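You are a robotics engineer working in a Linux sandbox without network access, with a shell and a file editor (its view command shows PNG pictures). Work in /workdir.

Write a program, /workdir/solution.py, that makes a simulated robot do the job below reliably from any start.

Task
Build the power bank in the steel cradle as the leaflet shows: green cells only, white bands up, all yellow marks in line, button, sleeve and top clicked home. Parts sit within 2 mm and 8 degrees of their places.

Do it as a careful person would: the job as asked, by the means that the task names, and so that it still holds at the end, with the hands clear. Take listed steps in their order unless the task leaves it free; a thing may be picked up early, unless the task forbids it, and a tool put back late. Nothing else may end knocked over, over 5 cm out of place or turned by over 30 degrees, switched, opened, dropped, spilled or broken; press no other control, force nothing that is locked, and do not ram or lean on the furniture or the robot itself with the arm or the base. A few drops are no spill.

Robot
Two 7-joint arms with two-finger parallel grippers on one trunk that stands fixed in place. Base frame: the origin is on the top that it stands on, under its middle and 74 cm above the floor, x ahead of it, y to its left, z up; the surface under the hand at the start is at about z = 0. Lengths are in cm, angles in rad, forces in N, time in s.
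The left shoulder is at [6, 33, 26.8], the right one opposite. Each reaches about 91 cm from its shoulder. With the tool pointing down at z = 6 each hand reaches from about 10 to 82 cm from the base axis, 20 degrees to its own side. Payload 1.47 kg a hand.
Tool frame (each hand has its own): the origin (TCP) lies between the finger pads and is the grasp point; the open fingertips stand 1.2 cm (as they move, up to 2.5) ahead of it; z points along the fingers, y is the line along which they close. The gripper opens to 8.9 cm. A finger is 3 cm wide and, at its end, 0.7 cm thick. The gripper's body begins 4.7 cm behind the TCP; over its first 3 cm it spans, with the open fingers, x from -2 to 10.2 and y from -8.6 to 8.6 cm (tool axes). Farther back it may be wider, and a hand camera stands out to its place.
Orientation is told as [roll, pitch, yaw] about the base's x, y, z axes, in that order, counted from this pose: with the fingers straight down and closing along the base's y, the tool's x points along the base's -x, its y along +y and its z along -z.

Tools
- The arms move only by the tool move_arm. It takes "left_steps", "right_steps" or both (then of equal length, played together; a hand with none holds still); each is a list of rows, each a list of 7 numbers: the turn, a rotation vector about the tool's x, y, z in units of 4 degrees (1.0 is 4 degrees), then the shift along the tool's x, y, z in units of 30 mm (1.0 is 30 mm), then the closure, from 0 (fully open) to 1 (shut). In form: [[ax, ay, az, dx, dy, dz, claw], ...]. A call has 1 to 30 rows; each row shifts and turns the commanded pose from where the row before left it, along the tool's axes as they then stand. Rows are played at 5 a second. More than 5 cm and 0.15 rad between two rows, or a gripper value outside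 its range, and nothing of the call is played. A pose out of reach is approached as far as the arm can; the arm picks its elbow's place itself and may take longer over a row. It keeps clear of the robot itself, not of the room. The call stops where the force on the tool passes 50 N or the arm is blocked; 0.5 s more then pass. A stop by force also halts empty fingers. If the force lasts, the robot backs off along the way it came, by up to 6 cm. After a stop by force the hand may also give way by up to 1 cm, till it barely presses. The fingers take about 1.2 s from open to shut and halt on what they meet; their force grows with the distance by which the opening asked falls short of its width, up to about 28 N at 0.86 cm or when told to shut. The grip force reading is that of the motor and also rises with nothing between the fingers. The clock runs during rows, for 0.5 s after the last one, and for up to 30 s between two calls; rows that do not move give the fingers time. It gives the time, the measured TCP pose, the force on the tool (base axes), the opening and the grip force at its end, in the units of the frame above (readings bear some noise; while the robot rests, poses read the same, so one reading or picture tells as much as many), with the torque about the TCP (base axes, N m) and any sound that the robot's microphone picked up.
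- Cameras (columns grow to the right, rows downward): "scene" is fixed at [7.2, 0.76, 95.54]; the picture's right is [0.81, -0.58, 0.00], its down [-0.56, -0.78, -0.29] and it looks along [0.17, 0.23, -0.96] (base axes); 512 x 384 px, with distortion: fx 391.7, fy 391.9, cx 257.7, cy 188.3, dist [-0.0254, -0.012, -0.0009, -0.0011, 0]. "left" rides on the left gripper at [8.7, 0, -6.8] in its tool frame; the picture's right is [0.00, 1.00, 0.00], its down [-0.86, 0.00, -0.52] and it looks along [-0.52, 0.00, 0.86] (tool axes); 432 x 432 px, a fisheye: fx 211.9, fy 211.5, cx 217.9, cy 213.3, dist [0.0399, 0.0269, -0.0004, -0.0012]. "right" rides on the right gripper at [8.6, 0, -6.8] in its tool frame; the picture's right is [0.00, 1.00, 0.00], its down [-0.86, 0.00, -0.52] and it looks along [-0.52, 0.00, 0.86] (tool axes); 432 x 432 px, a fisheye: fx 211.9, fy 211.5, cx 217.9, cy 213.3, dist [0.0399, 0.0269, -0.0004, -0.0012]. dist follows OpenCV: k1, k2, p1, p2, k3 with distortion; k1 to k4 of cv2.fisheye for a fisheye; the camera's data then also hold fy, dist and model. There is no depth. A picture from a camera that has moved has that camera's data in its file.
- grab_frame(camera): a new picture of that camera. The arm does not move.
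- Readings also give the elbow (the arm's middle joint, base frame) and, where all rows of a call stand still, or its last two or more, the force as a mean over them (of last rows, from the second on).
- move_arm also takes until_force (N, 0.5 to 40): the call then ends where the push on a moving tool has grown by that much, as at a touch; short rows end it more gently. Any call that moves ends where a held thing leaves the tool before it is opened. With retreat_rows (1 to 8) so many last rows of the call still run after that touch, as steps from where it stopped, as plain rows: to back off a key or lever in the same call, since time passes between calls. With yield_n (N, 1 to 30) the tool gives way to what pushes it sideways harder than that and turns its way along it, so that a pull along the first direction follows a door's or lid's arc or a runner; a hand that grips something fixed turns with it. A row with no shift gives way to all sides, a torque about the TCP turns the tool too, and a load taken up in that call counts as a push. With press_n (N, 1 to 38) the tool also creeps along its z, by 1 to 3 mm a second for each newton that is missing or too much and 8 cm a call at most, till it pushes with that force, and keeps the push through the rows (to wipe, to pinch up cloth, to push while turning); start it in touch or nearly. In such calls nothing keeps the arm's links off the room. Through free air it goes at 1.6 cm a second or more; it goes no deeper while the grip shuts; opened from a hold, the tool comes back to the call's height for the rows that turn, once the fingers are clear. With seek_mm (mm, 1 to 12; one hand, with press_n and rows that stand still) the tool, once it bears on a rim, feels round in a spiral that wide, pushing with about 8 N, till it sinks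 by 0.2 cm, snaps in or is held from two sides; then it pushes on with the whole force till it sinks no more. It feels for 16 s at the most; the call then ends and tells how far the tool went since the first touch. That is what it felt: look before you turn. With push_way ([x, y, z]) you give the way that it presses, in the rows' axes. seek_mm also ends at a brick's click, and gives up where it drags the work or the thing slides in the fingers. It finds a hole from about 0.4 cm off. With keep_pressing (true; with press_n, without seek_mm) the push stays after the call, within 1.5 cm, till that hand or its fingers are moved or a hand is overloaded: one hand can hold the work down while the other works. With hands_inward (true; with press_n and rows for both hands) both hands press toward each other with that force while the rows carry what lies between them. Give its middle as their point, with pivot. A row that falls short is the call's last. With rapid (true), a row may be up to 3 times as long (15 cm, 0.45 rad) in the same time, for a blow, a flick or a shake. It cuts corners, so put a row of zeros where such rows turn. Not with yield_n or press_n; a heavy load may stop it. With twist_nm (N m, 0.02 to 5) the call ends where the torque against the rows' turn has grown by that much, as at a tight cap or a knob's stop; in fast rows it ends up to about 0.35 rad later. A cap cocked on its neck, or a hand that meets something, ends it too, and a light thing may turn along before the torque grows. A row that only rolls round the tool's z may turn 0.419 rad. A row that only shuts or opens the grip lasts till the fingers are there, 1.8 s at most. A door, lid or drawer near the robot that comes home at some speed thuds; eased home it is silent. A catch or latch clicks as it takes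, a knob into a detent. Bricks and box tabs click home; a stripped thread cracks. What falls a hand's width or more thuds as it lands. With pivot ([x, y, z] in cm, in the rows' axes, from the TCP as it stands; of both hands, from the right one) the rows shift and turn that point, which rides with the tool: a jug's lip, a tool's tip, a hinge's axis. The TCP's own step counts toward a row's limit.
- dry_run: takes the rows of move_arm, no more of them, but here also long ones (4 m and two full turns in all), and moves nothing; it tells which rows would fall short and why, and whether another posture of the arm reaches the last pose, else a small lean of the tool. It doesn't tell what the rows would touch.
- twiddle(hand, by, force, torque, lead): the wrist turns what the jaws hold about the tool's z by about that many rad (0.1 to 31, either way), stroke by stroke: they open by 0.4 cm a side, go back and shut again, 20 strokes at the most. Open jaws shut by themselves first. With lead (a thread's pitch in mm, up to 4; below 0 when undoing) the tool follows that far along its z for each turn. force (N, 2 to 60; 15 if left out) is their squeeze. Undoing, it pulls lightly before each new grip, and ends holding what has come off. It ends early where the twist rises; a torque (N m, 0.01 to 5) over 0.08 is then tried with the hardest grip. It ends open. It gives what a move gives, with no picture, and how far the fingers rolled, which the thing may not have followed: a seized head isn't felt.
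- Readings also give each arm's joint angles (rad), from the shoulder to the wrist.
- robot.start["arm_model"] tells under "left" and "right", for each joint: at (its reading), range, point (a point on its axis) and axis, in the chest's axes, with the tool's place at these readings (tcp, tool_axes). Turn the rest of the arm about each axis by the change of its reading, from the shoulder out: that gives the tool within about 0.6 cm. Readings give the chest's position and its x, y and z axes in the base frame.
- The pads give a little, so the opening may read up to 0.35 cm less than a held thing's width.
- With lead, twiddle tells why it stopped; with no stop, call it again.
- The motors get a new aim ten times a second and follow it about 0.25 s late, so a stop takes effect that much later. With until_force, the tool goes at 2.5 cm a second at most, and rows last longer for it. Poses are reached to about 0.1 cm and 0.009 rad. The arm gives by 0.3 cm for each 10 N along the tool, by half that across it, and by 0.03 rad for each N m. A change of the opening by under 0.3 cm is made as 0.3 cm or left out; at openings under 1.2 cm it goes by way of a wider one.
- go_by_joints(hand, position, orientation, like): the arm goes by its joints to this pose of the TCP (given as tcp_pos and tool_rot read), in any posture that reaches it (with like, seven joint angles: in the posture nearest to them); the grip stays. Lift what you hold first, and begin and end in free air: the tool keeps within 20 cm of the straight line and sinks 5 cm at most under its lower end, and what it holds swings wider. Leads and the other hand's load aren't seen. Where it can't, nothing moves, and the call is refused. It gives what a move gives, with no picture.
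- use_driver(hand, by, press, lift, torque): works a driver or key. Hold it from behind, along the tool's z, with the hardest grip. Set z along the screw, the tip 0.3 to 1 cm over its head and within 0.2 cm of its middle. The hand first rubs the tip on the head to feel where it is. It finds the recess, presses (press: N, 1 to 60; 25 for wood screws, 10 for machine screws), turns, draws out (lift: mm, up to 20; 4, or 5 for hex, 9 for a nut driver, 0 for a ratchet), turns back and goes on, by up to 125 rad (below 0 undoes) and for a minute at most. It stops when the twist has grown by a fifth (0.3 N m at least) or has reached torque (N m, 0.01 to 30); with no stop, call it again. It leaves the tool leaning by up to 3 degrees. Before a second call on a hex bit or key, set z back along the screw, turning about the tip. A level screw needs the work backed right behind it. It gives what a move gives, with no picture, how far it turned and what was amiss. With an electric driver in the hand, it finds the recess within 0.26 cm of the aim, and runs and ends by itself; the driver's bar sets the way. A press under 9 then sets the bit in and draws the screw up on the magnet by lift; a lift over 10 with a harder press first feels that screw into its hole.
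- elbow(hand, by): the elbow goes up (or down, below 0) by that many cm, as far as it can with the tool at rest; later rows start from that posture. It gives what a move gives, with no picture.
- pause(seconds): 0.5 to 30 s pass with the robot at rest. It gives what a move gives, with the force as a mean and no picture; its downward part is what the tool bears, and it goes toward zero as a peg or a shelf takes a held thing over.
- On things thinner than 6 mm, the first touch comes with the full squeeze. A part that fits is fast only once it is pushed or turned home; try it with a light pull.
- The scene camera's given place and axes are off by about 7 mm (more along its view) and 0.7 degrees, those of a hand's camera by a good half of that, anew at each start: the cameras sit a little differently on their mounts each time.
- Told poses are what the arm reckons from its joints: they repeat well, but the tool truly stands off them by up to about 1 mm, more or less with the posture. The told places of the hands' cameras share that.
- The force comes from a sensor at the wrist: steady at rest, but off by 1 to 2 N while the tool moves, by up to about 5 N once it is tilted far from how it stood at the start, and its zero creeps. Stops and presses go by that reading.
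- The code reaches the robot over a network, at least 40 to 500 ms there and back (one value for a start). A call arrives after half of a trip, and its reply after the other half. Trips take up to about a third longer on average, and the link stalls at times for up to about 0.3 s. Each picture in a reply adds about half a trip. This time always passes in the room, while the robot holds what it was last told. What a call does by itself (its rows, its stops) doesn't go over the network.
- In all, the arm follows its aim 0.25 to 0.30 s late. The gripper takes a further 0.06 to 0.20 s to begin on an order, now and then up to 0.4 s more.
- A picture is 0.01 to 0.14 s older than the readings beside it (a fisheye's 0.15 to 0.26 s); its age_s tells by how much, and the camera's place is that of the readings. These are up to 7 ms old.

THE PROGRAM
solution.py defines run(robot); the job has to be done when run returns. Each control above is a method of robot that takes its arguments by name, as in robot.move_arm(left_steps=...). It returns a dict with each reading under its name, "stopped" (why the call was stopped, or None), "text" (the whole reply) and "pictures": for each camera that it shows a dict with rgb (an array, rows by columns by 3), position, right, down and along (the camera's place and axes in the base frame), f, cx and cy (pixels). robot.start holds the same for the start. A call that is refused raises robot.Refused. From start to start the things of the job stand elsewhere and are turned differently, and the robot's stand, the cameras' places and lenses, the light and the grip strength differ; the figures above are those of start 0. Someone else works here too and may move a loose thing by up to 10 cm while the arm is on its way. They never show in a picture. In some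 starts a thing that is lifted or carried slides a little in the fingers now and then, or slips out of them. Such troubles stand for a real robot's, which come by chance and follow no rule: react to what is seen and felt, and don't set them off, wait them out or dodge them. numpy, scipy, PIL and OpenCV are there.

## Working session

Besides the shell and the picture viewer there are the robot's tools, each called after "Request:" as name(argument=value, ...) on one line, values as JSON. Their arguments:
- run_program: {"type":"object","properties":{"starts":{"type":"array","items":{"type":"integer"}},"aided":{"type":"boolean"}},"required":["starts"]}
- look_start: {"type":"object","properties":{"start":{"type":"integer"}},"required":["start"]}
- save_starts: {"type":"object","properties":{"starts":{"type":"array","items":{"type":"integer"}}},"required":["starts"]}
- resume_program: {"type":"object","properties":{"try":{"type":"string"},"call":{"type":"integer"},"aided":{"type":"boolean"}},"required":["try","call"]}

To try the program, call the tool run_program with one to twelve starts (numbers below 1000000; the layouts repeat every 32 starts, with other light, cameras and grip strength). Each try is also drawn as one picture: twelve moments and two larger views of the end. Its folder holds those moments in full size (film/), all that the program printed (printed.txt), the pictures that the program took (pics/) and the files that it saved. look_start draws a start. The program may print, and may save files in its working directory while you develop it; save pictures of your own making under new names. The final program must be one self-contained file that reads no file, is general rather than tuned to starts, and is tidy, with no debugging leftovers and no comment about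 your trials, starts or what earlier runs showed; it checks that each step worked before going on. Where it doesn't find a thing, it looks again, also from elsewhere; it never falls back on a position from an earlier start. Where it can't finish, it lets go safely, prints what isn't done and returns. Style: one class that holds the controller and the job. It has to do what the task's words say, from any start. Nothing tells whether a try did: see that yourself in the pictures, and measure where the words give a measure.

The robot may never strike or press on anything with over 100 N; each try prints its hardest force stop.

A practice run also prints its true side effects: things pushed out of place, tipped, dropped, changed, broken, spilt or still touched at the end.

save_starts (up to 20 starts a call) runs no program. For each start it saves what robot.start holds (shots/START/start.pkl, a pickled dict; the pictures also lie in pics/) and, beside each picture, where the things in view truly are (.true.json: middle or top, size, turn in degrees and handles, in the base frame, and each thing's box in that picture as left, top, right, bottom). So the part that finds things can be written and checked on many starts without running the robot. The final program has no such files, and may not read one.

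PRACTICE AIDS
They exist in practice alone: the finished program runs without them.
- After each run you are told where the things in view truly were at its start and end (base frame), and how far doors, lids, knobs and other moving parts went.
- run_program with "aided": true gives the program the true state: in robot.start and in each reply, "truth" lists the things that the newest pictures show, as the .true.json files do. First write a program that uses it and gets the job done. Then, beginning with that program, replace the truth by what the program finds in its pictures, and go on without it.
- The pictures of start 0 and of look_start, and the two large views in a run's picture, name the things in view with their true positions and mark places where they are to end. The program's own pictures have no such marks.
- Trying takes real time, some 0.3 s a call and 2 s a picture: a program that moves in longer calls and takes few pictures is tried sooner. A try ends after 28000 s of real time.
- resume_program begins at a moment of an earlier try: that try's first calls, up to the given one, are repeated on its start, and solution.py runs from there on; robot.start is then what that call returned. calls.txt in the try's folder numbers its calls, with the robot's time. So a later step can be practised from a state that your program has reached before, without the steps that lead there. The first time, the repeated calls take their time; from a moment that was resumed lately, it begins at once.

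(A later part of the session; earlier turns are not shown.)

```bash
cd /workdir; cat src/m1.py
```

```text
    # ------------------------------------------------------------------ the link to the robot

    def call(self, control, **arguments):
        reply = getattr(self.robot, control)(**arguments)
        self.state.update(reply)
        self.clicks += "snap" in reply["text"]
        return reply

    def reading(self, name, hand=None):
        return np.array(self.state[f"{hand or self.hand}_{name}"], float)

    def joints(self, hand=None):
        return self.reading("joint angles", hand)

    def tool(self, hand=None):
        turn = Rotation.from_euler("xyz", self.reading("tool_rot", hand)).as_matrix()
        return pose(self.reading("tcp_pos", hand), turn @ TOOL_DOWN)

    def opening(self, hand=None):
        return float(np.clip(self.reading("opening", hand), 0, FULL_OPENING))

    def rows(self, goal, step=2.0):
        """Rows of move_arm for the straight line from the tool's pose to the goal."""
        here = self.tool()
        turn, shift = turn_between(here, goal), goal[:3, 3] - here[:3, 3]
        count = int(min(29, max(np.linalg.norm(shift) / step, np.linalg.norm(turn) / 0.1))) + 1
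        rows = []
        for i in range(count):
            axes = here[:3, :3] @ Rotation.from_rotvec(turn * i / count).as_matrix()
            row = [*np.degrees(turn / count) / 4, *axes.T @ shift / count / 3, self.claw[self.hand]]
            rows.append([float(value) for value in row])
        return rows

    def play(self, rows, **options):
        return self.call("move_arm", **{f"{self.hand}_steps": rows}, **options)

    def still(self, count):
        return [[0.0] * 6 + [self.claw[self.hand]] for _ in range(count)]

    def line(self, goal, step=2.0, **options):
        return self.play(self.rows(goal, step), **options)

    def set_fingers(self, opening):
        self.claw[self.hand] = float(np.clip(1 - opening / FULL_OPENING, 0, 1))
        return self.play(self.still(2))

    # ------------------------------------------------------------------ kinematics

    def read_arm(self, hand):
        """The arm's joint axes, tool pose and body with all joints at zero."""
        model = self.robot.start["arm_model"][hand]
        chest = pose(self.state["chest position"], np.transpose(self.state["chest axes"]))
        arm = Record(limits=np.array(model["range"]), points=apply(chest, model["point"]),
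                     axes=np.array(model["axis"]) @ chest[:3, :3].T,
                     tool=chest @ pose(model["tcp"], np.transpose(model["tool_axes"])),
                     usual=np.array(model["at"]), rest=None, trail=[], shunned=[])
        arm.limits[4] = np.clip(arm.limits[4], -FOREARM_ROLL, FOREARM_ROLL)
        arm.axes /= np.linalg.norm(arm.axes, axis=1)[:, None]
        links = self.links(arm, -np.array([model["at"]]))[0]
        arm.points = np.array([apply(T, p) for T, p in zip(links[1:], arm.points)])
        arm.axes = np.round([T[:3, :3] @ a for T, a in zip(links[1:], arm.axes)])
        arm.tool = links[7] @ arm.tool
        arm.tool[:3, :3] = np.round(arm.tool[:3, :3])
        arm.foot = arm.points[0] * [1, 1, 0]
        mirror = [1, np.sign(arm.foot[1]), 1]
        parts = [beads(arm.foot + np.multiply(a, mirror), arm.foot + np.multiply(b, mirror), r)
                 for _, a, b, r in ARM_CAPSULES]
        arm.spheres = np.vstack(parts)
        arm.link = np.repeat([capsule[0] for capsule in ARM_CAPSULES], [len(p) for p in parts])
        return arm

    @staticmethod
    def links(arm, postures):
        """For each posture, the displacement of the foot and of each of the seven links."""
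        moves = np.tile(np.eye(4), (len(postures), 8, 1, 1))
        for i, (axis, point) in enumerate(zip(arm.axes, arm.points)):
            joint = moves[:, i + 1].copy()
            joint[:, :3, :3] = spin(axis, postures[:, i])
            joint[:, :3, 3] = point - joint[:, :3, :3] @ point
            moves[:, i + 1] = moves[:, i] @ joint
        return moves

    def tools_at(self, postures, hand=None):
        arm = self.arms[hand or self.hand]
        return self.links(arm, np.atleast_2d(postures))[:, 7] @ arm.tool

    def postures_for(self, goal, last_joint=None):
        """Postures that put the tool at the goal, in closed form for many last joint angles."""
        arm = self.arms[self.hand]
        shoulder, elbow, wrist = arm.points[[0, 3, 5]]
        way = arm.axes[0, 2]
        q7 = np.linspace(*arm.limits[6], 240) if last_joint is None else last_joint
        move = goal @ inverse(arm.tool)
        back = spin(arm.axes[6], -q7)
        R6 = move[:3, :3] @ back
        reach = shoulder - apply(move, back @ (wrist - arm.points[6]) + arm.points[6])
        fore, upper = wrist - elbow, shoulder - elbow
        with np.errstate(invalid="ignore"):
            bend = (fore @ fore + upper @ upper - (reach ** 2).sum(1)) / 2
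            bend = np.arccos(bend / np.linalg.norm(fore) / np.linalg.norm(upper))
            q4 = (np.arctan2(*upper[::2]) - np.arctan2(*fore[::2])) % (2 * np.pi) - bend
            u = np.einsum("nji,nj->ni", R6, reach)
            v = spin(arm.axes[3], -q4) @ upper - fore
            spread = np.arccos(v[:, 2] / np.hypot(u[:, 0], u[:, 2]))
        found = []
        for wrist_side, shoulder_side in itertools.product((1, -1), repeat=2):
            q6 = np.arctan2(-u[:, 0], u[:, 2]) + wrist_side * spread
            w = np.einsum("nij,nj->ni", spin(arm.axes[5], q6), u)
            q5 = way * (np.arctan2(v[:, 1], v[:, 0]) - np.arctan2(w[:, 1], w[:, 0]))
            R3 = R6 @ spin(arm.axes[5], -q6) @ spin(arm.axes[4], -q5) @ spin(arm.axes[3], -q4)
            q2 = shoulder_side * np.arccos(np.clip(R3[:, 2, 2], -1, 1))
            q1 = way * np.arctan2(shoulder_side * R3[:, 1, 2], shoulder_side * R3[:, 0, 2])
            q3 = way * np.arctan2(shoulder_side * R3[:, 2, 1], -shoulder_side * R3[:, 2, 0])
            found.append(np.column_stack([wrap(q1), q2, wrap(q3), q4, wrap(q5), wrap(q6), q7]))
        found = np.vstack(found)
        return found[self.within_limits(found)]

    def within_limits(self, postures):
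        low, high = self.arms[self.hand].limits.T
        return ((postures > low + 0.05) & (postures < high - 0.05)).all(1)

    def follow(self, postures, goal):
        """The postures after the least joint motion to a nearby goal, and which got there."""
        arm = self.arms[self.hand]
        postures = postures.copy()
        for _ in range(4):
            links = self.links(arm, postures)
            tools = links[:, 7] @ arm.tool
            turn = Rotation.from_matrix(goal[:3, :3] @ tools[:, :3, :3].transpose(0, 2, 1))
            error = np.hstack([(goal[:3, 3] - tools[:, :3, 3]) / 20, turn.as_rotvec()])
            axes = np.einsum("nijk,ik->nij", links[:, 1:, :3, :3], arm.axes)
            points = np.einsum("nijk,ik->nij", links[:, 1:, :3, :3], arm.points)
            lever = tools[:, None, :3, 3] - points - links[:, 1:, :3, 3]
            J = np.concatenate([np.cross(axes, lever) / 20, axes], 2)
            normal = J.transpose(0, 2, 1) @ J + 1e-3 * np.eye(6)
            postures += (J @ np.linalg.solve(normal, error[..., None]))[..., 0]
        return postures, (np.abs(error).max(1) < 3e-3) & self.within_limits(postures)

    # ------------------------------------------------------------------ keeping clear

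    @staticmethod
    def hand_spheres(opening):
        """The gripper and its camera as spheres in the tool frame, the finger pads last."""
        tip, pad = tip_ahead(opening), opening / 2
        body = [beads((0, -3, -6.9), (0, 3, -6.9), 2.3), beads((0, -2.5, -10), (0, 2.5, -10), 3.2),
                beads((2, 0, -12.5), (8, 0, -8.5), 1.5), [[9.4, 0, -8.0, 2.6]]]
        pads = []
        for side in (1, -1):
            knuckle = (0, side * (pad + 2.6), tip - 6.1)
            body.append(beads((0, side * 3.5, -9.1), knuckle, 1.6))
            body.append(beads(knuckle, (0, side * (pad + 1.1), tip - 4.4), 1.4))
            for back, r in ((0.3, 0.38), (0.9, 0.4), (1.6, 0.45), (2.4, 0.5), (3.2, 0.6)):
                pads.append(np.linspace((r - 1.55, side * (pad + r), tip - back, r),
                                        (1.55 - r, side * (pad + r), tip - back, r), 4))
        return np.vstack(body), np.vstack(pads)

    def body_spheres(self, hand, posture=None):
        """An arm and its gripper as spheres in the base frame, as it stands or in a posture."""
        arm = self.arms[hand]
        links = self.links(arm, (self.joints(hand) if posture is None else posture)[None])[0]
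        own = [[*apply(links[i], s[:3]), s[3]] for i, s in zip(arm.link, arm.spheres)]
        gripper = np.vstack(self.hand_spheres(self.opening(hand)))
        tool = self.tool(hand) if posture is None else links[7] @ arm.tool
        gripper[:, :3] = apply(tool, gripper[:, :3])
        return np.vstack([own, gripper])

    def surroundings(self, opening, ignore=(), load=None):
        """All that a clearance test needs: the moving spheres and the things in their way."""
        body, pads = self.hand_spheres(opening)
        fine = pads if load is None else np.vstack([pads, load])
        boxes = [(thing.pose @ pose(solid.middle), solid.half)
                 for thing in self.others(self.held, *ignore) for solid in thing.kind.solids]
        other = OTHER[self.hand]
        fixed = np.vstack([self.body_spheres(other, self.arms[other].rest),
                           *(beads(*capsule) for capsule in MAST_CAPSULES)])
        moving = np.vstack([body, fine])
        return Record(spheres=moving, fine=np.arange(len(moving)) >= len(body), fixed=fixed,
                      into=np.reshape([inverse(T) for T, _ in boxes], (-1, 4, 4)),
                      half=np.reshape([half for _, half in boxes], (-1, 3)))

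    @staticmethod
    def box_gaps(centres, world):
        """Distance from each point to the nearest box."""
        into = world.into[:, :3].astype(np.float32)
        local = centres.reshape(-1, 3).astype(np.float32) @ into[:, :, :3].reshape(-1, 3).T
        beyond = np.abs(local.reshape(len(local), len(into), 3) + into[:, :, 3]) - world.half.astype("f")
        np.maximum(beyond, 0, out=beyond)
        squares = np.einsum("nbk,nbk->nb", beyond, beyond).min(1, initial=1e4)
        return np.sqrt(squares).reshape(centres.shape[:-1])

    @staticmethod
    def sphere_gaps(a, a_radii, b, b_radii):
        """Least gap between two sets of spheres, for each posture."""
        square = ((a * a).sum(-1)[..., None] + (b * b).sum(-1)[..., None, :]
                  - 2 * a @ np.swapaxes(b, -1, -2))
        return (np.sqrt(np.maximum(square, 0)) - a_radii[:, None] - b_radii).min((-1, -2))

    def hand_room(self, tools, world):
        """Spare room (cm) round the gripper and its load; below zero it is too close."""
        centres = world.spheres[:, :3] @ tools[:, :3, :3].transpose(0, 2, 1) + tools[:, None, :3, 3]
        gaps = self.box_gaps(centres, world)
        gaps = np.where(world.fine, gaps, np.minimum(gaps, centres[..., 2]))
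        return (gaps - world.spheres[:, 3] - np.where(world.fine, 0.15, 0.5)).min(1)

    def arm_room(self, postures, world):
        """Spare room (cm) between the arm and the room, the other arm and itself."""
        arm = self.arms[self.hand]
        links = self.links(arm, postures)
        tools = links[:, 7] @ arm.tool
        chosen = ~world.fine | (np.arange(len(world.fine)) % 3 == 0)
        gripper = (world.spheres - np.outer(world.fine, (0, 0, 0, FINGER_LEEWAY)))[chosen]
        own = links[:, arm.link]
        centres = np.concatenate([
            (own[..., :3, :3] @ arm.spheres[:, :3, None])[..., 0] + own[..., :3, 3],
            gripper[:, :3] @ tools[:, :3, :3].transpose(0, 2, 1) + tools[:, None, :3, 3]], 1)
        radii = np.concatenate([arm.spheres[:, 3], gripper[:, 3]])
        link = np.concatenate([arm.link, np.full(len(gripper), 7)])
        swing = (link > 1) & (link < 7)
        gaps = np.minimum(self.box_gaps(centres[:, swing], world), centres[:, swing, 2] - 1.5)
        room = (gaps - radii[swing]).min(1) - 2.0
        near = world.fixed[np.linalg.norm(world.fixed[:, :2] - arm.foot[:2], axis=1) < 85]
        out = link > 1
        room = np.minimum(room, self.sphere_gaps(centres[:, out], radii[out],
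                                                 near[:, :3], near[:, 3]) - 2.5)
        for outer, inner in ((link >= 6, link <= 3), (link == 5, link <= 2), (link == 7, link == 4),
                             (link == 7, (link == 5) & (radii > 3.9)), (link == 3, link == 0)):
            room = np.minimum(room, self.sphere_gaps(centres[:, outer], radii[outer],
                                                     centres[:, inner], radii[inner]) - SELF_GAP)
        for shunned in arm.shunned:
            room = np.minimum(room, 20 * (np.abs((postures - shunned) * JOINT_WEIGHTS).max(1) - 0.15))
        return room

    def posture_along(self, way, world, near):
        """The roomiest handy posture at way[0] from which the tool can go that way, or None."""
        if self.hand_room(np.array(way), world).min() < 0:
            return None
        postures = self.postures_for(way[-1])
        effort = np.linalg.norm((postures - near) * JOINT_WEIGHTS, axis=1)
        postures = postures[np.argsort(effort)][:480:3]
        room = np.full(len(postures), 4.0)
        low, high = self.arms[self.hand].limits.T
        for goal in way[::-1]:
            if len(postures):
                before = postures
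                postures, good = self.follow(before, goal)
                slack = 15 * np.minimum(postures - low, high - postures).min(1)
                room = np.minimum(np.minimum(room, slack), self.arm_room(postures, world))
                good &= (room > LEAST_ROOM) & (np.abs(postures - before).max(1) < 0.4)
                postures, room = postures[good], room[good]
        if not len(postures):
            return None
        cost = (np.linalg.norm((postures - near) * JOINT_WEIGHTS, axis=1)
                + 2 * (1 - room / 4) ** 2 + 3 * np.maximum(0.5 - room, 0))
        return Record(posture=postures[cost.argmin()], cost=cost.min(), room=room[cost.argmin()])

    def route(self, start, goal, world):
        """Postures to pass through, by two trees grown toward each other; None if there is none."""
        def spare(postures):
            tools = self.tools_at(postures)
            lowest = (tools[:, 2, :3] @ world.spheres[:, :3].T + tools[:, 2, 3:] - world.spheres[:, 3]).min(1)
            lean = np.arccos(np.clip(-tools[:, 2, 2], -1, 1))
            return np.min([self.arm_room(postures, world), self.hand_room(tools, world) - 1.0,
                           lowest - CLEAR_HEIGHT + 1.0, 20 * (most_lean + 0.7 * freedom - lean),
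                           highest + 25 * freedom - tools[:, 2, 3]], axis=0)

        ends, freedom = np.array([start, goal]), 0.0
        most_lean = np.arccos(np.clip(-self.tools_at(ends)[:, 2, 2], -1, 1)).max() + 0.35
        highest = self.tools_at(ends)[:, 2, 3].max() + 8
        allowed = np.minimum(spare(ends), 0) - 0.05

        def free_share(a, b):
            count = int(np.abs((b - a) * JOINT_WEIGHTS).max() / 0.03) + 2
            postures = np.linspace(a, b, count)
            away = np.abs((postures[:, None] - ends) * JOINT_WEIGHTS).max(2)
            needed = (allowed * np.clip(1.5 - away / 0.3, 0, 1)).min(1)
            for first in range(0, count, 20):
                part = slice(first, first + 20)
                blocked = np.flatnonzero(spare(postures[part]) < needed[part])
                if len(blocked):
                    return max(first + blocked[0] - 2, 0) / (count - 1)
            return 1.0

        def grow(tree, target):
            tips = np.array([branch[-1] for branch in tree])
            branch = tree[np.linalg.norm((tips - target) * JOINT_WEIGHTS, axis=1).argmin()]
            share = free_share(branch[-1], target)
            if share > 0:
                branch = branch + [branch[-1] + share * (target - branch[-1])]
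                tree.append(branch)
            return branch, share == 1

        low, high = self.arms[self.hand].limits.T
        trees, path = ([[start]], [[goal]]), [start, goal]
        trail = self.arms[self.hand].trail[:-12:-1]
        if free_share(start, goal) == 1:
            return path
        for attempt in range(1500):
            freedom, tree = min(1.0, attempt / 400), trees[attempt % 2]
            if attempt % 2 == 0 and attempt // 2 < len(trail):
                target = trail[attempt // 2]
            elif attempt > 60 and attempt % 4 < 2:
                target = tree[self.random.integers(len(tree))][-1] + self.random.normal(0, 0.3, 7)
            else:
                target = start + self.random.uniform(-0.1, 1.1) * (goal - start)
                target += self.random.normal(0, min(0.08 + attempt / 100, 0.5 + freedom), 7)
            near, _ = grow(tree, np.clip(target, low + 0.06, high - 0.06))
            far, met = grow(trees[1 - attempt % 2], near[-1])
            if met:
                path = (near + far[-2::-1])[::-1 if attempt % 2 else 1]
                break
        else:
            return None
        short = [path.pop(0)]
        while path:
            last = next((i for i in range(len(path) - 1, 0, -1)
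                         if free_share(short[-1], path[i]) == 1), 0)
            short.append(path[last])
            path = path[last + 1:]
        return short

    def move_joints(self, posture):
        """One short leg of a route; tells whether the arm has taken that posture."""
        T, before = self.tools_at(posture)[0], self.joints()
        angles = Rotation.from_matrix(T[:3, :3] @ TOOL_DOWN).as_euler("xyz")
        try:
            reply = self.call("go_by_joints", hand=self.hand, position=T[:3, 3].tolist(),
                              orientation=angles.tolist(), like=posture.tolist())
        except self.robot.Refused:
            self.arms[self.hand].shunned.append(0.3 * before + 0.7 * posture)
            return False
        self.arms[self.hand].trail.append(before)
        self.check_hold()
        if reply["stopped"] and "left the tool" not in reply["stopped"]:
            self.arms[self.hand].shunned.append(0.5 * (self.joints() + posture))
            self.move_joints(before)
            return False
        off = self.joints() - posture
        if abs(posture[1]) < 0.15:  # with the upper arm upright, joints 1 and 3 share one axis
            off[[0, 2]] = off[0] + off[2]
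        return not reply["stopped"] and np.abs(off).max() < 0.3

    def travel(self, goal, world):
        """Takes the arm to a posture by a free route, in short legs that keep to that route."""
        for _ in range(4):
            path = self.route(self.joints(), goal, world)
            if path is None:
                break
            legs = [np.linspace(a, b, int(np.abs((b - a) * JOINT_WEIGHTS).max() / 0.6) + 2)[1:]
                    for a, b in zip(path, path[1:])]
            if all(self.move_joints(posture) for posture in np.vstack(legs)):
                return
        self.arms[self.hand].shunned.append(goal)
        raise Setback("there is no free route for the arm")
```

```bash
cd /workdir; sed -n 1,250p src/m4.py
```

```text
    # ------------------------------------------------------------------ looking round

    def look(self):
        self.call("pause", seconds=0.5)
        picture = self.call("grab_frame", camera=self.hand)["pictures"][self.hand]
        view = self.view_of(picture, self.hand)
        self.study(view)
        self.last_view[self.hand] = view
        self.viewpoints.append(view.told[:3, 3])
        return view

    def go(self, plan):
        self.travel(plan.posture, self.surroundings(self.opening(), load=self.load_of(self.held)))

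    def plan_way(self, way, world, posture=None):
        """The best posture for a way of the tool: near the given one and not far from the usual."""
        posture = self.joints() if posture is None else posture
        usual = np.r_[self.arms[self.hand].usual[:6], posture[6]]
        return self.posture_along(way, world, (posture + usual) / 2)

    def look_for(self, points, weights, normals=None):
        """Looks from the new place that shows the most of these points."""
        gaps = np.linalg.norm(points[:, None] - points, axis=2)
        centre = points[(np.exp(-0.5 * (gaps / 12) ** 2) @ weights).argmax()]
        sight = Record(**vars(self.last_view[self.hand]))
        gripper, others = np.vstack(self.hand_spheres(self.opening())), self.others(self.held)
        gripper = gripper[np.linalg.norm(gripper[:, :3] - self.lens[self.hand][:3, 3], axis=1) > 6]
        options = []
        for x, y, yaw, z in itertools.product(*[np.arange(-16, 17, 8)] * 2, np.arange(8) * np.pi / 4, (15, 21)):
            tool = flat_pose(centre[0] + x, centre[1] + y, yaw, z) @ pose(turn=TOOL_DOWN)
            sight.told = tool @ self.lens[self.hand]
            sight.robot = np.c_[apply(tool, gripper[:, :3]), gripper[:, 3]]
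            worth = weights * self.clearness(sight, points, others)
            if normals is not None:
                towards = sight.told[:3, 3] - points
                worth *= np.clip(2.5 * (towards * normals).sum(1) / np.linalg.norm(towards, axis=1) - 0.5, 0, 1)
            been = np.linalg.norm(np.reshape(self.viewpoints[-8:], (-1, 3)) - sight.told[:3, 3], axis=1)
            options.append((worth.sum() * np.prod(1 - 0.8 * np.exp(-0.5 * (been / 5) ** 2)), tool))
        self.unseen[np.linalg.norm(self.patches[:, :2] - centre[:2], axis=1) < 9] *= 0.7
        world, plans = self.surroundings(self.opening()), []
        for worth, tool in sorted(options, key=lambda option: -option[0]):
            if worth <= 0 or len(plans) > 14 or plans and worth < 0.5 * plans[0].worth:
                break
            plan = self.plan_way([tool], world)
            if plan and plan.room > 0.8:
                plan.worth = worth
                plans.append(plan)
        if not plans:
            return False
        self.go(max(plans, key=lambda plan: plan.worth / (2.5 + plan.cost)))
        self.look()
        return True

    def find_cradle(self):
        """Looks for the cradle from where the hands are, turning the wrists if need be."""
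        for hand in self.arms:
            self.last_view[hand] = self.view_of(self.robot.start["pictures"][hand], hand)
            self.lens[hand] = inverse(self.tool(hand)) @ self.last_view[hand].told
            self.study(self.last_view[hand])
        starts = {hand: self.tool(hand) for hand in self.arms}
        for lean, hand, turn in itertools.product((0, 0.3), self.arms, (-1.3, 1.3, -2.6, 2.6, 0)):
            if self.stack:
                break
            self.hand = hand
            tool = starts[hand] @ pose(turn=(0, 0, turn)) @ pose(turn=(0, lean, 0))
            plan = self.posture_along([tool], self.surroundings(FULL_OPENING), self.joints())
            if plan and plan.room > 0 and np.abs(plan.posture - self.joints())[:6].max() < 0.7:
                self.go(plan)
                self.look()
        if not self.stack:
            raise Setback("the cradle is nowhere to be seen")

    def lacking(self):
        """The kinds of which fewer parts are known for sure than the power bank needs."""
        sure = [*self.stack, *(thing for thing in self.loose if len(thing.sightings) > 1)]
        return [kind for kind in PARTS if sum(thing.kind is kind for thing in sure) < kind.count]

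    def find(self, kind):
        """Looks round till all parts are known, and which way round one of this kind is."""
        for attempt in range(40):
            doubtful = [self.middle(t) + t.kind.height * UP for t in self.loose if len(t.sightings) < 2]
            choice = [t for t in self.loose if t.kind is kind and len(t.sightings) > 1]
            if self.lacking() and (doubtful or self.unseen.max() > 0.05) and (attempt < 8 or not choice):
                worth = self.unseen > 0.1 * self.unseen.max()
                weights = np.r_[self.unseen[worth], np.full(len(doubtful), 3.0)]
                if self.look_for(np.vstack([self.patches[worth], *doubtful]), weights) or not choice:
                    continue
            if not choice:
                break
            thing = max(choice, key=lambda t: (t.pose[2, 2] > 0.9) - 0.005 * np.linalg.norm(self.middle(t) - self.tool()[:3, 3])
                        + 0.3 * np.mean([seen.quality for seen in t.sightings]))
            if not thing.rivals or attempt > 30:
                return thing
            signs = [(apply(T, mark.spots), mark.normals @ T[:3, :3].T)
                     for T in (thing.pose, *thing.rivals) for mark in kind.signs]
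            spots, normals = (np.vstack(values) for values in zip(*signs))
            if not self.look_for(spots, np.ones(len(spots)), normals):
                return thing
        if self.sweeps % 2:
            self.change_hands()
        self.tumbled.add(kind.name)
        self.unseen[:] = 1.0
        self.sweeps += 1
        raise Setback(f"no {kind.name} is to be seen")

    def plan_rest(self):
        """A posture in which this arm waits, high up and out of the other one's way."""
        arm, world = self.arms[self.hand], self.surroundings(FULL_OPENING)
        tools = [pose(arm.foot) @ flat_pose(0, 0, bearing) @ flat_pose(30, 0, yaw, 48) @ pose(turn=TOOL_DOWN)
                 for bearing in np.arange(-0.5, 1.1, 0.5) * np.sign(arm.foot[1]) for yaw in (0, 1.6, -1.6)]
        postures = np.vstack([self.postures_for(tool)[::2] for tool in tools])
        postures = postures[(self.arm_room(postures, world) > 2) & (self.hand_room(self.tools_at(postures), world) > 2)]

        def worth(posture):
            spheres = self.body_spheres(self.hand, posture)[np.count_nonzero(arm.link < 2):]
            low = spheres[spheres[:, 2] < 52]
            gaps = [(np.linalg.norm(low[:, :2] - spot, axis=1) - low[:, 3]).min()
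                    for spot in (self.stack[0].pose[:2, 3], (18, 0.3 * arm.foot[1]))]
            return np.minimum(gaps, 18).sum() - 3 * np.linalg.norm((posture - arm.usual) * JOINT_WEIGHTS)
        return max(postures, key=worth, default=self.joints())

    def change_hands(self):
        """Sends the working arm to its rest and goes on with the other one."""
        arm = self.arms[self.hand]
        self.go(Record(posture=arm.rest))
        self.hand = OTHER[self.hand]

    # ------------------------------------------------------------------ taking a part

    @staticmethod
    def load_of(thing):
        """A thing in the hand as spheres in the tool frame."""
        if thing is None:
            return None
        half = np.ptp(thing.kind.hull, axis=0) / 2
        radius = min(half.min(), 1.3)
        spots = [np.linspace(radius - h, h - radius, int(np.ceil(h / radius))) for h in half]
        centres = thing.kind.hull.min(0) + half + list(itertools.product(*spots))
        return np.c_[apply(thing.in_hand, centres), np.full(len(centres), radius)]

    @staticmethod
    def way_down(tool, height):
        """Poses on the straight way down to a pose of the tool."""
        return [pose(h * UP) @ tool for h in np.linspace(height, 0, int(height / 1.8) + 2)]

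    def headroom(self, tool, opening, load=None):
        """How far the tool has to rise for hand and load to be above all loose parts."""
        spheres = np.vstack([*self.hand_spheres(opening), *([] if load is None else [load])])
        return CLEAR_HEIGHT + 0.3 - (apply(tool, spheres[:, :3])[:, 2] - spheres[:, 3]).min()

    def feel_down(self, goal, step=0.3):
        """Goes toward a pose till the hand touches something; tells whether it got there."""
        for _ in range(4):
            before = self.tool()[:3, 3]
            stopped = self.line(goal, step, until_force=4.5)["stopped"]
            self.check_hold()
            if not stopped or np.linalg.norm(self.tool()[:3, 3] - goal[:3, 3]) < 0.1:
                return True
            if np.linalg.norm(self.tool()[:3, 3] - before) < 0.15:
                break
        return False

    def rise(self, least=0.0):
        """Lifts the hand straight up, till it and its load are above all loose parts."""
        height = max(least, self.headroom(self.tool(), self.opening(), self.load_of(self.held)))
        goal = pose(height * UP) @ self.tool()
        for _ in range(3):
            if self.tool()[2, 3] < goal[2, 3] - 0.3:
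                self.line(goal, 1.5)
                self.check_hold()

    def check_hold(self):
        """Raises a Setback if the fingers have closed further on the part that they held."""
        held = self.held
        if not held or self.opening() > held.width - 0.35:
            return
        self.call("pause", seconds=2.0)
        if self.opening() > 0.6 * held.width:
            held.width = self.opening()
            self.gauge_held(self.look(), 2.0)
            raise Setback(f"the {held.kind.name} slid in the fingers")
        held.pose, held.sightings, self.held = self.tool() @ held.in_hand, [], None
        self.tumbled.add(held.kind.name)
        self.lose(held)
        self.set_fingers(6.0)
        raise Setback(f"the {held.kind.name} slipped out of the fingers")

    def refit(self, view, things, frame, spread):
        """Corrects the poses of things to what this view shows; None if it doesn't show them."""
        seen = self.fit(view, things, frame, spread, self.others(*things))
        if seen and seen.support > 0.3:
            for thing in things:
                thing.pose = seen.move @ thing.pose
            return seen

    def gauge_held(self, view, slide):
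        """Measures how the part sits in the fingers; it may have slid down so far, and swung."""
        held, tool = self.held, self.tool()
        spread = [0.08, 0.08, 0.3, 0.005, 0.04, 0.01] if slide else [0.1, 0.06, 0.04, 0.003, 0.01, 0.01]
        held.pose = tool @ held.in_hand
        frame = pose(apply(tool, (0, 0, tip_ahead(held.width) - 0.6)), tool[:3, :3])
        others, found = self.others(held), []
        for drop in np.arange(0, slide + 0.01, 0.3):
            guess = Record(kind=held.kind, pose=pose(-drop * UP) @ held.pose)
            seen = self.fit(view, [guess], frame, spread, others)
            if seen:
                found.append((seen.support - 0.1 * drop, seen.move @ guess.pose))
        support, fitted = max(found, key=lambda entry: entry[0], default=(0, None))
        if support > 0.3:
            held.in_hand = inverse(tool) @ fitted
        return support

    def take(self, thing, grip):
        """Picks a loose part up, checking on the way down that it still is where it was."""
        gape = grip.width + 1.4
        self.set_fingers(gape)
        self.go(grip.plan)
        planned = grip.goal
        top = apply(thing.pose, thing.kind.hull)[:, 2].max()
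        over = top + 1.0 + self.headroom(planned, gape) - CLEAR_HEIGHT
        for height in (over, 0.0, None):
            view = self.look()
            seen = any(thing is t for t in self.loose) and self.refit(
                view, [thing], pose(self.middle(thing)), [0.15, 0.15, 0.01, 0.002, 0.002, 1e-4 if thing.kind.round and abs(thing.pose[2, 2]) > 0.7 else 0.03])
            goal = thing.pose @ grip.tool
            if (not seen or thing.misses or np.linalg.norm(goal[:3, 3] - planned[:3, 3]) > 0.8
                    or np.linalg.norm(turn_between(goal, planned)) > 0.25):
                raise Setback(f"the {thing.kind.name} is not where it was")
            if height is None:
                self.line(goal)
            elif not self.feel_down(pose(height * UP) @ goal, 0.6 if height else 0.3):
                raise Setback(f"the fingers met something beside the {thing.kind.name}")
        if np.linalg.norm(self.tool()[:3, 3] - goal[:3, 3]) > 0.35:
            self.arms[self.hand].shunned.append(self.joints())
            raise Setback(f"the hand fell short of the {thing.kind.name}")
        self.set_fingers(0)
        if abs(self.opening() - grip.width) > 0.3:
            self.set_fingers(gape)
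            self.lose(thing)
            raise Setback(f"the fingers did not close on the {thing.kind.name} as they should")
        error = inverse(self.tool()) @ goal
        error = pose(error[:3, 3] * (1, 0, 1), turn_between(np.eye(4), error) * (0, 1, 0))
        self.loose = [t for t in self.loose if t is not thing]
        self.landmarks.append(thing)
        self.held = Record(kind=thing.kind, width=grip.width, in_hand=error @ inverse(grip.tool) @ grip.spin,
                           stand=grip.stand, tries=grip.tries)
        self.gauge_held(self.look(), 0)
        self.rise()
```

```bash
cd /workdir; sed -n 251,480p src/m4.py; cat src/m5.py dev.py
```

```text
    # ------------------------------------------------------------------ building

    def seat_of(self, step):
        """Where a step's part belongs, going by the part that guides it in."""
        guide = next(thing for thing in self.stack if thing.kind is step.on)
        place = inverse(self.stack[0].pose) @ guide.pose @ inverse(guide.seat)
        yaw = (yaw_of(place) + np.pi / 4) % (np.pi / 2) - np.pi / 4
        middle = apply(place, guide.seat[:3, 3] + guide.kind.middle)
        return self.stack[0].pose @ flat_pose(*middle[:2], yaw) @ step.seat

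    def tool_at(self, step, turn, foot, in_hand):
        """The tool's pose that holds the part over its seat, its foot at this height."""
        return self.seat_of(step) @ flat_pose(0, 0, turn, foot - step.seat[2, 3]) @ inverse(in_hand)

    def stack_top(self):
        return max(thing.pose[2, 3] + max(thing.kind.height, 1.6 * (thing.kind is CAP)) for thing in self.stack)

    def plan_seating(self, step, held, posture):
        """The cheapest way, from a posture, of bringing a part so held down onto its seat."""
        world = self.surroundings(held.width + 0.8, ignore=self.stack)
        hover, plans = max(self.stack_top() + 1.5, CLEAR_HEIGHT + 0.5), []
        for turn in step.turns:
            tool = self.tool_at(step, turn, step.let_go, held.in_hand)
            plan = self.plan_way(self.way_down(tool, hover - step.let_go), world, posture)
            if plan:
                plan.turn, plan.hover = turn, hover
                plans.append(plan)
        return min(plans, key=lambda plan: plan.cost, default=None)

    def plan_grip(self, thing, tool, width):
        """A grip, given in the thing's frame, with the posture to begin it from; None if blocked."""
        goal = thing.pose @ tool
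        way = self.way_down(goal, max(4.0, self.headroom(goal, width + 1.4)))
        plan = self.plan_way(way, self.surroundings(width + 1.4, ignore=[thing]))
        return plan and Record(hand=self.hand, tool=tool, goal=goal, width=width, plan=plan, room=plan.room,
                               cost=plan.cost + self.random.uniform(0, 0.5) * self.setbacks,
                               spin=np.eye(4), stand=np.eye(4), tries=0)

    def building_grip(self, thing, step):
        """The best grip from above by which a standing part can be both taken and seated."""
        kind, grips = thing.kind, []
        if thing.pose[2, 2] < 0.95:
            return None
        x, y, tips = kind.hold
        yaws = range(0, 360, 30) if kind.round else (90, 270) if kind is BOARD else range(0, 360, 90)
        for beside in (1.0, -1.0) if kind is BUTTON else (0.0,):  # the button sits close to the sockets
            tools = [flat_pose(x, y, yaw, tips + tip_ahead(kind.width)) @ pose(turn=TOOL_DOWN) @ pose((beside, 0, 0))
                     for yaw in np.radians(yaws)]
            found = filter(None, (self.plan_grip(thing, tool, kind.width) for tool in tools))
            for grip in sorted(found, key=lambda grip: grip.cost)[:2 if kind.round else 4]:
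                if kind.round:
                    grip.spin = flat_pose(0, 0, yaw_of(grip.tool @ pose(turn=TOOL_DOWN)) + np.pi * (beside < 0))
                held = Record(width=kind.width, in_hand=inverse(grip.tool) @ grip.spin)
                seating = self.plan_seating(step, held, grip.plan.posture)
                if seating:
                    grip.room, grip.tries = min(grip.room, seating.room), 2
                    grip.worth = 3.5 - grip.cost / 4 - seating.cost / 4 - 1.5 * max(0, 1 - grip.room)
                    grips.append(grip)
        return max(grips, key=lambda grip: grip.worth, default=None)

    def with_either_hand(self, planner, *arguments):
        """The grips that a planner finds for the working hand and, short of room, for the other."""
        working, grips = self.hand, []
        for self.hand in (working, OTHER[working]):
            grip = planner(*arguments)
            if grip:
                grip.worth += 0.3 * (self.hand == working)
                grips.append(grip)
                if grip.room > 0.8 and abs(grip.plan.posture[4]) < 1.5:
                    break
        self.hand = working
        return grips

    def fetch(self, step):
        """Finds a step's part and takes it up, to seat it or else to set it down in a better way."""
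        thing = self.find(step.kind)
        grips = self.with_either_hand(self.building_grip, thing, step)
        if not any(grip.room > 0.3 for grip in grips):
            grips += self.with_either_hand(self.turning_grip, thing)
        if not grips:
            self.lose(thing, 4.0)
            raise Setback(f"neither hand can get at the {thing.kind.name}")
        grip = max(grips, key=lambda grip: grip.worth)
        if grip.hand != self.hand:
            self.change_hands()
        for _ in range(4 - self.views_taken[self.hand]):
            self.look_for(np.array([self.middle(t) + t.kind.height * UP for t in self.loose + self.stack]),
                          np.array([1.0 + 3 * (t is thing) for t in self.loose + self.stack]))
        self.take(thing, grip)

    def gauge_stack(self, view, step):
        """Measures the part that guides this step's part in, together with what it stands on."""
        guide = next(thing for thing in self.stack if thing.kind is step.on)
        frame = pose(self.middle(guide))
        self.refit(view, self.stack[1:] or self.stack, frame, [0.1, 0.1, 0.02, 0.002, 0.002, 0.02])
        if len(self.stack) > 2:
            self.refit(view, [guide], frame, [0.03, 0.03, 0.01, 0.002, 0.002, 0.01])

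    def foot_height(self):
        return (self.tool() @ self.held.in_hand)[2, 3]

    def press(self, force, **options):
        """Pushes down, giving way sideways; tells whether something clicked."""
        return "snap" in self.play(self.still(8), press_n=force, **options or {"yield_n": 1.5})["text"]

    def ease(self):
        self.play(self.still(6), press_n=1.5, yield_n=1)

    def click_home(self):
        """Pushes harder and harder till there is a click."""
        clicked = any(self.press(force) for force in (9, 15, 21, 27, 34))
        self.ease()
        return clicked

    def lower_in(self, step, turn):
        """Lowers the held part into its place; tells whether it went in."""
        def tool_at(foot):
            return self.tool_at(step, turn, foot, self.held.in_hand)

        self.line(tool_at(self.foot_height()))
        drop = step.kind is CELL
        self.feel_down(tool_at(step.let_go - (0 if drop else 0.7)), 0.15)
        for options in ({}, {"seek_mm": 3}):
            if self.foot_height() > step.let_go + 0.25:
                self.press(8, **options)
                self.ease()
                self.check_hold()
        return self.foot_height() < step.let_go + 0.3

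    def install(self, step):
        """Brings the held part to its place, lets it go there and checks it."""
        plan = self.plan_seating(step, self.held, self.joints())
        if plan is None:
            raise Setback(f"the {step.kind.name} cannot be brought to its place as it is held")
        self.go(plan)
        for foot in (plan.hover, step.rim + 0.5):
            self.line(self.tool_at(step, plan.turn, self.foot_height(), self.held.in_hand))
            self.feel_down(self.tool_at(step, plan.turn, foot, self.held.in_hand))
            view = self.look()
            self.check_hold()
            self.gauge_held(view, 0.9)
            self.gauge_stack(view, step)
        self.clicks = 0
        if not self.lower_in(step, plan.turn) and not self.clicks:
            self.rise(plan.hover - self.foot_height())
            raise Setback(f"the {step.kind.name} did not go in")
        if step.click and not step.fingertips and not self.clicks and not self.click_home():
            self.rise(plan.hover - self.foot_height())
            raise Setback(f"the {step.kind.name} did not click")
        seat = self.seat_of(step) @ flat_pose(0, 0, plan.turn)
        self.set_fingers(self.held.width + 0.8)
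        self.held = None
        self.stack.append(Record(kind=step.kind, pose=seat, seat=step.seat, sightings=[]))
        self.rise(4.0)

    def push_home(self, step):
        """Pushes the topmost part home with both fingertips on its rim."""
        self.set_fingers(step.fingertips)
        seat = self.stack[-1].pose
        yaw = np.round(wrap(yaw_of(self.tool() @ pose(turn=TOOL_DOWN)) - yaw_of(seat)) / (np.pi / 2)) * np.pi / 2
        rim = seat @ flat_pose(0, 0, yaw, step.kind.height + tip_ahead(step.fingertips)) @ pose(turn=TOOL_DOWN)
        self.line(pose(1.5 * UP) @ rim)
        self.feel_down(pose(-0.5 * UP) @ rim, 0.15)
        clicked = self.clicks or self.click_home()
        proud = self.tool()[2, 3] - rim[2, 3]
        self.rise(4.0)
        if not clicked or abs(proud) > 0.25:
            raise Setback(f"the {step.kind.name} has not clicked home")

    def shows_seated(self, view, step):
        """Whether a view shows the topmost part in its place."""
        thing = self.stack[-1]
        self.gauge_stack(view, step)
        seen = self.refit(view, [thing], pose(self.middle(thing)), [0.1, 0.1, 0.02, 0.002, 0.002, 1e-4 if thing.kind.round else 0.03])
        return bool(seen)

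    def finish(self, step):
        """Pushes the topmost part home if need be, and checks in pictures that it is in place."""
        if step.fingertips and not self.clicks:
            self.push_home(step)
        self.set_fingers(7.0)
        thing = self.stack[-1]
        self.look()
        for _ in range(3):
            if self.shows_seated(self.last_view[self.hand], step):
                return
            self.look_for(apply(thing.pose, [(0, 0, thing.kind.height + 0.1)]), np.ones(1))
        self.tumbled.add(thing.kind.name)
        self.lose(self.stack.pop())
        raise Setback(f"the {step.kind.name} is not seen in its place")

    def carry_out(self, step):
        """Does one step of the leaflet, going about it anew after each setback."""
        done, self.setbacks, self.sweeps = len(self.stack), 0, 0
        for arm in self.arms.values():
            arm.shunned = []
        for _ in range(30):
            try:
                self.check_hold()
                self.rise()
                if len(self.stack) > done:
                    return self.finish(step)
                if not self.held:
                    self.fetch(step)
                elif self.held.tries:
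                    self.held.tries -= 1
                    self.install(step)
                else:
                    self.put_down(step)
            except Setback as setback:
                self.setbacks += 1
                print(f"Setback: {setback}.")
            if self.sweeps > 3:
                break
        raise Setback(f"the {step.kind.name} could not be put in")

    def build(self):
        self.find_cradle()
        cradle = self.stack[0].pose[:3, 3]
        self.hand = max(self.arms, key=lambda hand: np.linalg.norm(self.arms[hand].foot - cradle))
        self.arms[self.hand].rest = self.plan_rest()
        self.change_hands()
        self.arms[self.hand].rest = self.plan_rest()
        for step in STEPS:
            self.carry_out(step)
        self.change_hands()

    # ------------------------------------------------------------------ moving a part elsewhere

    def free_spots(self, thing):
        """Places on the table that are seen to be free and are easy to reach, best first."""
        room = self.box_gaps(self.patches + UP, self.surroundings(0, ignore=[thing]))
        reaches = [np.linalg.norm(self.patches - arm.foot, axis=1) for arm in self.arms.values()]
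        own = np.linalg.norm(self.patches - self.arms[self.hand].foot, axis=1)
        x, y, _ = apply(inverse(self.stack[0].pose), self.patches).T
        worth = (np.minimum(room, 8) - 0.4 * np.maximum(32 - np.min(reaches, axis=0), 0)
                 - 0.3 * np.maximum(own - 62, 0) - 0.3 * np.maximum(-14 - x, 0) - 0.3 * np.maximum(y - 6, 0)
                 - 0.08 * np.linalg.norm(self.patches - self.middle(thing), axis=1) - 5 * self.unseen)
        worth[(room < 4) | (y < -28) | (y > 12) | (x > 15)] = -np.inf
        spots = []
        while len(spots) < 12 and np.isfinite(worth.max()):
            spots.append(self.patches[worth.argmax()])
            worth[np.linalg.norm(self.patches - spots[-1], axis=1) < 5] = -np.inf
        return spots

    def putting_plans(self, thing, held, posture):
        """Ways down to free spots for a part so held, best first; held.stand is how it is to stand."""
        world = self.surroundings(held.width + 1.4, ignore=[thing])
        for spot in self.free_spots(thing):
            plans = []
            for yaw in np.arange(12) * np.pi / 6:
                tool = self.resting(held.kind, flat_pose(0, 0, yaw) @ held.stand, spot) @ inverse(held.in_hand)
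                height = max(self.headroom(tool, held.width, self.load_of(held)), self.headroom(tool, held.width + 1.4))
                plan = self.plan_way(self.way_down(tool, height), world, posture)
                if plan and plan.room > 0.5:
                    plan.tool = tool
                    plans.append(plan)
            yield from sorted(plans, key=lambda plan: plan.cost)[:2]

    def put_down(self, step):
        """Sets the held part down on a free spot from which it can be built in, if there is one."""
        held, plans = self.held, []
        for plan in self.putting_plans(held, held, self.joints()):
            there = Record(kind=held.kind, pose=plan.tool @ held.in_hand)
            self.held = None
            grips = self.with_either_hand(self.building_grip, there, step)
            self.held = held
            plans.append((max((min(grip.room, 1) for grip in grips), default=-1), plan))
            if plans[-1][0] == 1 or there.pose[2, 2] < 0.95:
                break
        if not plans:
            raise Setback(f"there is no free spot for the {held.kind.name}")
        plan = max(plans, key=lambda entry: entry[0])[1]
        self.go(plan)
        self.feel_down(pose(1.2 * UP) @ plan.tool, 0.8)
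        self.feel_down(pose(-0.5 * UP) @ plan.tool, 0.15)
        held.pose, held.sightings, self.held = self.tool() @ held.in_hand, [], None
        self.set_fingers(held.width + 1.4)
        self.call("pause", seconds=1.0)
        self.rise()
        self.lose(held, 4.0)
        self.look()

    def level_closings(self, thing):
        """The level directions along which the fingers could close on a part, with its width."""
        kind, (x, y, z) = thing.kind, thing.pose[:3, :3].T
        if kind.round and abs(z[2]) > 0.7:
            ways = [(spin(z, angle) @ x, kind.width) for angle in np.arange(12) * np.pi / 12]
        elif kind.round:
            ways = [(np.cross(z, UP) / np.linalg.norm(z[:2]), kind.width), (z, kind.height)]
        elif kind is BOARD:
            ways = [(x, kind.width), (y, 1.5)] if z[2] > 0.9 else [(x, 3.8), (y, 3.8)]
        else:
            ways = [(x, kind.width), (y, kind.width), (z, kind.height)]
        return [(side * way, width) for way, width in ways for side in (1, -1) if abs(way[2]) < 0.3]

    def leaning_grips(self, thing):
        """Grips that lean this way or that, each with a turn toward upright, best first."""
        kind, up, grips = thing.kind, thing.pose[:3, 2], []
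        upright = up[2] > 0.95
        aim = apply(thing.pose, np.add(kind.hold, 0.5 * UP) if upright else kind.middle)
        tips_over = 0.6 < kind.height / kind.width < 1.4
        for closing, width in self.level_closings(thing):
            down = np.cross(closing, np.cross(closing, UP)) / np.linalg.norm(closing[:2])
            straight = pose(aim, np.column_stack([np.cross(closing, down), closing, down]))
            needed = 0 if upright or abs(closing @ up) > 0.5 else np.arctan2(np.cross(up, UP) @ closing, up[2])
            turns = {0.0, *(np.sign(needed) * min(abs(needed), most) for most in (1.92, 1.75, np.pi / 2, 1.1 if tips_over else np.pi / 2))}
            for turn, lean in itertools.product(turns, np.radians(np.arange(-40, 71, 10))):
                stand, found = pose(turn=closing * turn) @ pose(turn=thing.pose[:3, :3]), []
                for beside in (0, 0.5, -0.5, 0.9, -0.9, 1.2, -1.2) if -0.72 < lean + turn < 1.33 else ():
                    tool = straight @ pose(turn=(0, lean, 0)) @ pose((beside, 0, 0))
                    put = self.resting(kind, stand, (0, 0, 0)) @ inverse(thing.pose) @ tool
                    depth = min(0.8, *((T[2, 3] - 1.5 * abs(T[2, 0]) - 0.12) / -T[2, 2] for T in (tool, put)))
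                    worth = (4 * abs(turn) - 0.6 * beside ** 2
                             - max(0, -lean, -lean - turn) - 0.5 * max(0, lean, lean + turn))
                    if depth > 0.1:
                        found.append((worth + 3 * min(depth, 0.5), depth, tool))
                if found:
                    worth, deepest, tool = max(found, key=lambda entry: entry[0])
                    for depth in {deepest, min(deepest, 0.2)}:
                        grips.append(Record(worth=worth - 3 * (min(deepest, 0.5) - min(depth, 0.5)), width=width, stand=stand,
                                            tool=inverse(thing.pose) @ tool @ pose((0, 0, depth - tip_ahead(width)))))
        return sorted(grips, key=lambda grip: -grip.worth)

    def turning_grip(self, thing):
        """The best grip by which this hand can move a part to a free spot, nearer to upright."""
        grips = []
        for option in self.leaning_grips(thing):
            if sum(grip.worth > option.worth - 0.2 for grip in grips) > 3:
                break
            put = self.resting(thing.kind, option.stand, (0, 0, 0)) @ option.tool
            body = self.hand_spheres(option.width + 1.4)[0]
            clear = (apply(put, body[:, :3])[:, 2] - body[:, 3]).min() > 0.5
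            grip = clear and self.plan_grip(thing, option.tool, option.width)
            if grip:
                grip.stand = option.stand
                grip.worth = option.worth - grip.cost / 4 - 1.5 * max(0, 1 - grip.room)
                grips.append(grip)
        for grip in sorted(grips, key=lambda grip: -grip.worth)[:8]:
            held = Record(kind=thing.kind, width=grip.width, in_hand=inverse(grip.tool), stand=grip.stand)
            if next(self.putting_plans(thing, held, grip.plan.posture), None):
                return grip


NAMES={'steel cradle':'cradle','black cell shell':'shell','green cell':'cell','white contact cap':'cap','blue charge board':'board','orange button':'button','teal sleeve':'sleeve','black top cap':'top'}
class Dev(PowerBankBuilder):
    def __init__(self,robot):
        super().__init__(robot); self.log=[]; self.truth=robot.start.get('truth',[]); self.ncall=0; self.npic=0
    def loc(self,p): return apply(inverse(self.stack[0].pose),p) if self.stack else np.array(p)
    def say(self,*a): print('[%d t%.0f p%d]'%(self.ncall,self.state['t'],self.npic),*a)
    def call(self,control,**a):
        try: r=super().call(control,**a)
        except self.robot.Refused as e:
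            self.log.append((control,a,None)); self.say('REFUSED',control,e,self.joints(),np.array(a.get('like',[]))); raise
        self.ncall+=1; self.log.append((control,a,r))
        if control=='grab_frame': self.truth=r.get('truth',[]); self.npic+=1
        ex=[l.split('; the commanded')[0][:170] for l in r['text'].split('\n') if not l.startswith(('left_','right_','t:','chest','left joints','truth','picture','head pan'))]
        ex=[e for e in ex if e and not e.startswith(('paused','forces'))]
        if control!='grab_frame' and (r.get('stopped') or 'heard' in r['text'] or 'press_n' in a):
            self.say('   ',control,{k:v for k,v in a.items() if k in('press_n','seek_mm')} or '','tcp',self.loc(self.tool()[:3,3]),'foot %.2f'%self.foot_height() if self.held else '','F',self.reading('ft_force'),'op',self.opening(),[e.replace('the force on the tool changed by as much as was asked','touch') for e in ex])
        return r
    def err(self,thing):
        c=[t for t in self.truth if NAMES.get(t['name'])==thing.kind.name]
        if not c: return ''
        m=apply(thing.pose,[0,0,c[0]['size'][2]/2] if c[0]['tilt']<30 else thing.kind.middle); t=min(c,key=lambda t:np.linalg.norm(m-t['centre']))
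        dy=np.degrees(wrap(yaw_of(thing.pose)-np.radians(t['yaw'])))
        if thing.kind.round: dy=0
        if thing.kind is SLEEVE: dy=(dy+45)%90-45
        return '%s err %s %.1f tilt %.0f/%d'%(thing.kind.name,self.loc(m)-self.loc(t['centre']),dy,np.degrees(np.arccos(np.clip(thing.pose[2,2],-1,1))),t['tilt'])
    def look_for(self,*a):
        t0=time.process_time(); r=super().look_for(*a)
        self.say('look_for',len(a[0]),r,self.loc(self.tool()[:3,3]),'lack',[k.name for k in self.lacking()],'n',len(self.loose),'cpu %.1f'%(time.process_time()-t0)); return r
    def lose(self,thing,*a): self.say('LOSE',thing.kind.name,self.loc(self.middle(thing)),len(thing.sightings),self.err(thing)); super().lose(thing,*a)
    def take(self,thing,grip):
        self.say('== take',self.hand,self.err(thing),self.loc(self.middle(thing)),'cost %.1f room %.1f tries %d'%(grip.cost,grip.room,grip.tries)); super().take(thing,grip)
    def gauge_held(self,view,spread):
        b=self.held.in_hand.copy(); r=super().gauge_held(view,spread); self.held.pose=self.tool()@self.held.in_hand
        self.say('  held s%.2f'%r,self.held.in_hand[:3,3]-b[:3,3],np.degrees(b[:3,:3]@turn_between(b,self.held.in_hand)),self.err(self.held)); return r
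    def gauge_stack(self,view,step):
        b=self.seat_of(step); super().gauge_stack(view,step); g=next(t for t in self.stack if t.kind is step.on)
        self.say('  stack',self.loc(self.seat_of(step)[:3,3])[:2],'moved',(self.loc(self.seat_of(step)[:3,3])-self.loc(b[:3,3]))[:2],self.err(g))
    def shows_seated(self,view,step):
        t=self.stack[-1]; r=super().shows_seated(view,step); o=self.others(t)
        s=self.fit(view,[t],pose(self.middle(t)),[0.05,0.05,0.3,0.05,0.05,1e-4],o)
        self.say('  DONE',r,self.err(t),'sup %.2f'%s.support if s else None,s and s.change,'fill %.2f %.2f'%self.filled(view,t,o)); return r
    def change_hands(self): super().change_hands(); self.say('HAND',self.hand)
    def turning_grip(self,thing):
        t0=time.process_time(); g=super().turning_grip(thing)
        if g:
            T=thing.pose@g.tool; P=g.stand@g.tool
            self.say('  turning',self.hand,self.err(thing),'lean %.0f -> %.0f'%(np.degrees(np.arcsin(T[2,0])),np.degrees(np.arcsin(P[2,0]))),'w',g.width,'worth %.1f room %.1f q5 %.1f'%(g.worth,g.room,g.plan.posture[4]),'cpu %.1f'%(time.process_time()-t0))
        else: self.say('  turning NONE',self.hand,self.err(thing),self.loc(self.middle(thing)),'cpu %.1f'%(time.process_time()-t0))
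        return g
    def put_down(self,step):
        k=self.held.kind; super().put_down(step); self.say('  put down',self.loc(self.tool()[:3,3]),[(self.loc(t['centre']),t['tilt']) for t in self.truth if NAMES.get(t['name'])==k.name])
    def route(self,a,b,w):
        t0=time.process_time(); p=super().route(a,b,w)
        if p is None or len(p)>2:
            T=self.tools_at(np.vstack([np.linspace(x,y,10) for x,y in zip(p,p[1:])])) if p else None
            self.say('  route',p and len(p),'zmax %.0f lean %.0f'%(T[:,2,3].max(),np.degrees(np.arccos(np.clip(-T[:,2,2],-1,1))).max()) if p else '','cpu %.1f'%(time.process_time()-t0))
        return p


def run(robot):
    global time
    import pickle,time,traceback
    np.set_printoptions(precision=2,suppress=True,linewidth=200)
    import sys; out=sys.stdout; sys.stdout=open('dev.txt','w',buffering=1)
    j=Dev(robot)
    try: j.build()
    except Exception: print(traceback.format_exc())
    j.say('END',len(j.stack),'cpu %.0f'%time.process_time(),'mount',j.mounts['left'][:3,3])
    pickle.dump((robot.start,j.log),open('log.pkl','wb')); sys.stdout.close(); sys.stdout=out
    print('stack',len(j.stack),'setbacks',open('dev.txt').read().count('Setback:'))
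```

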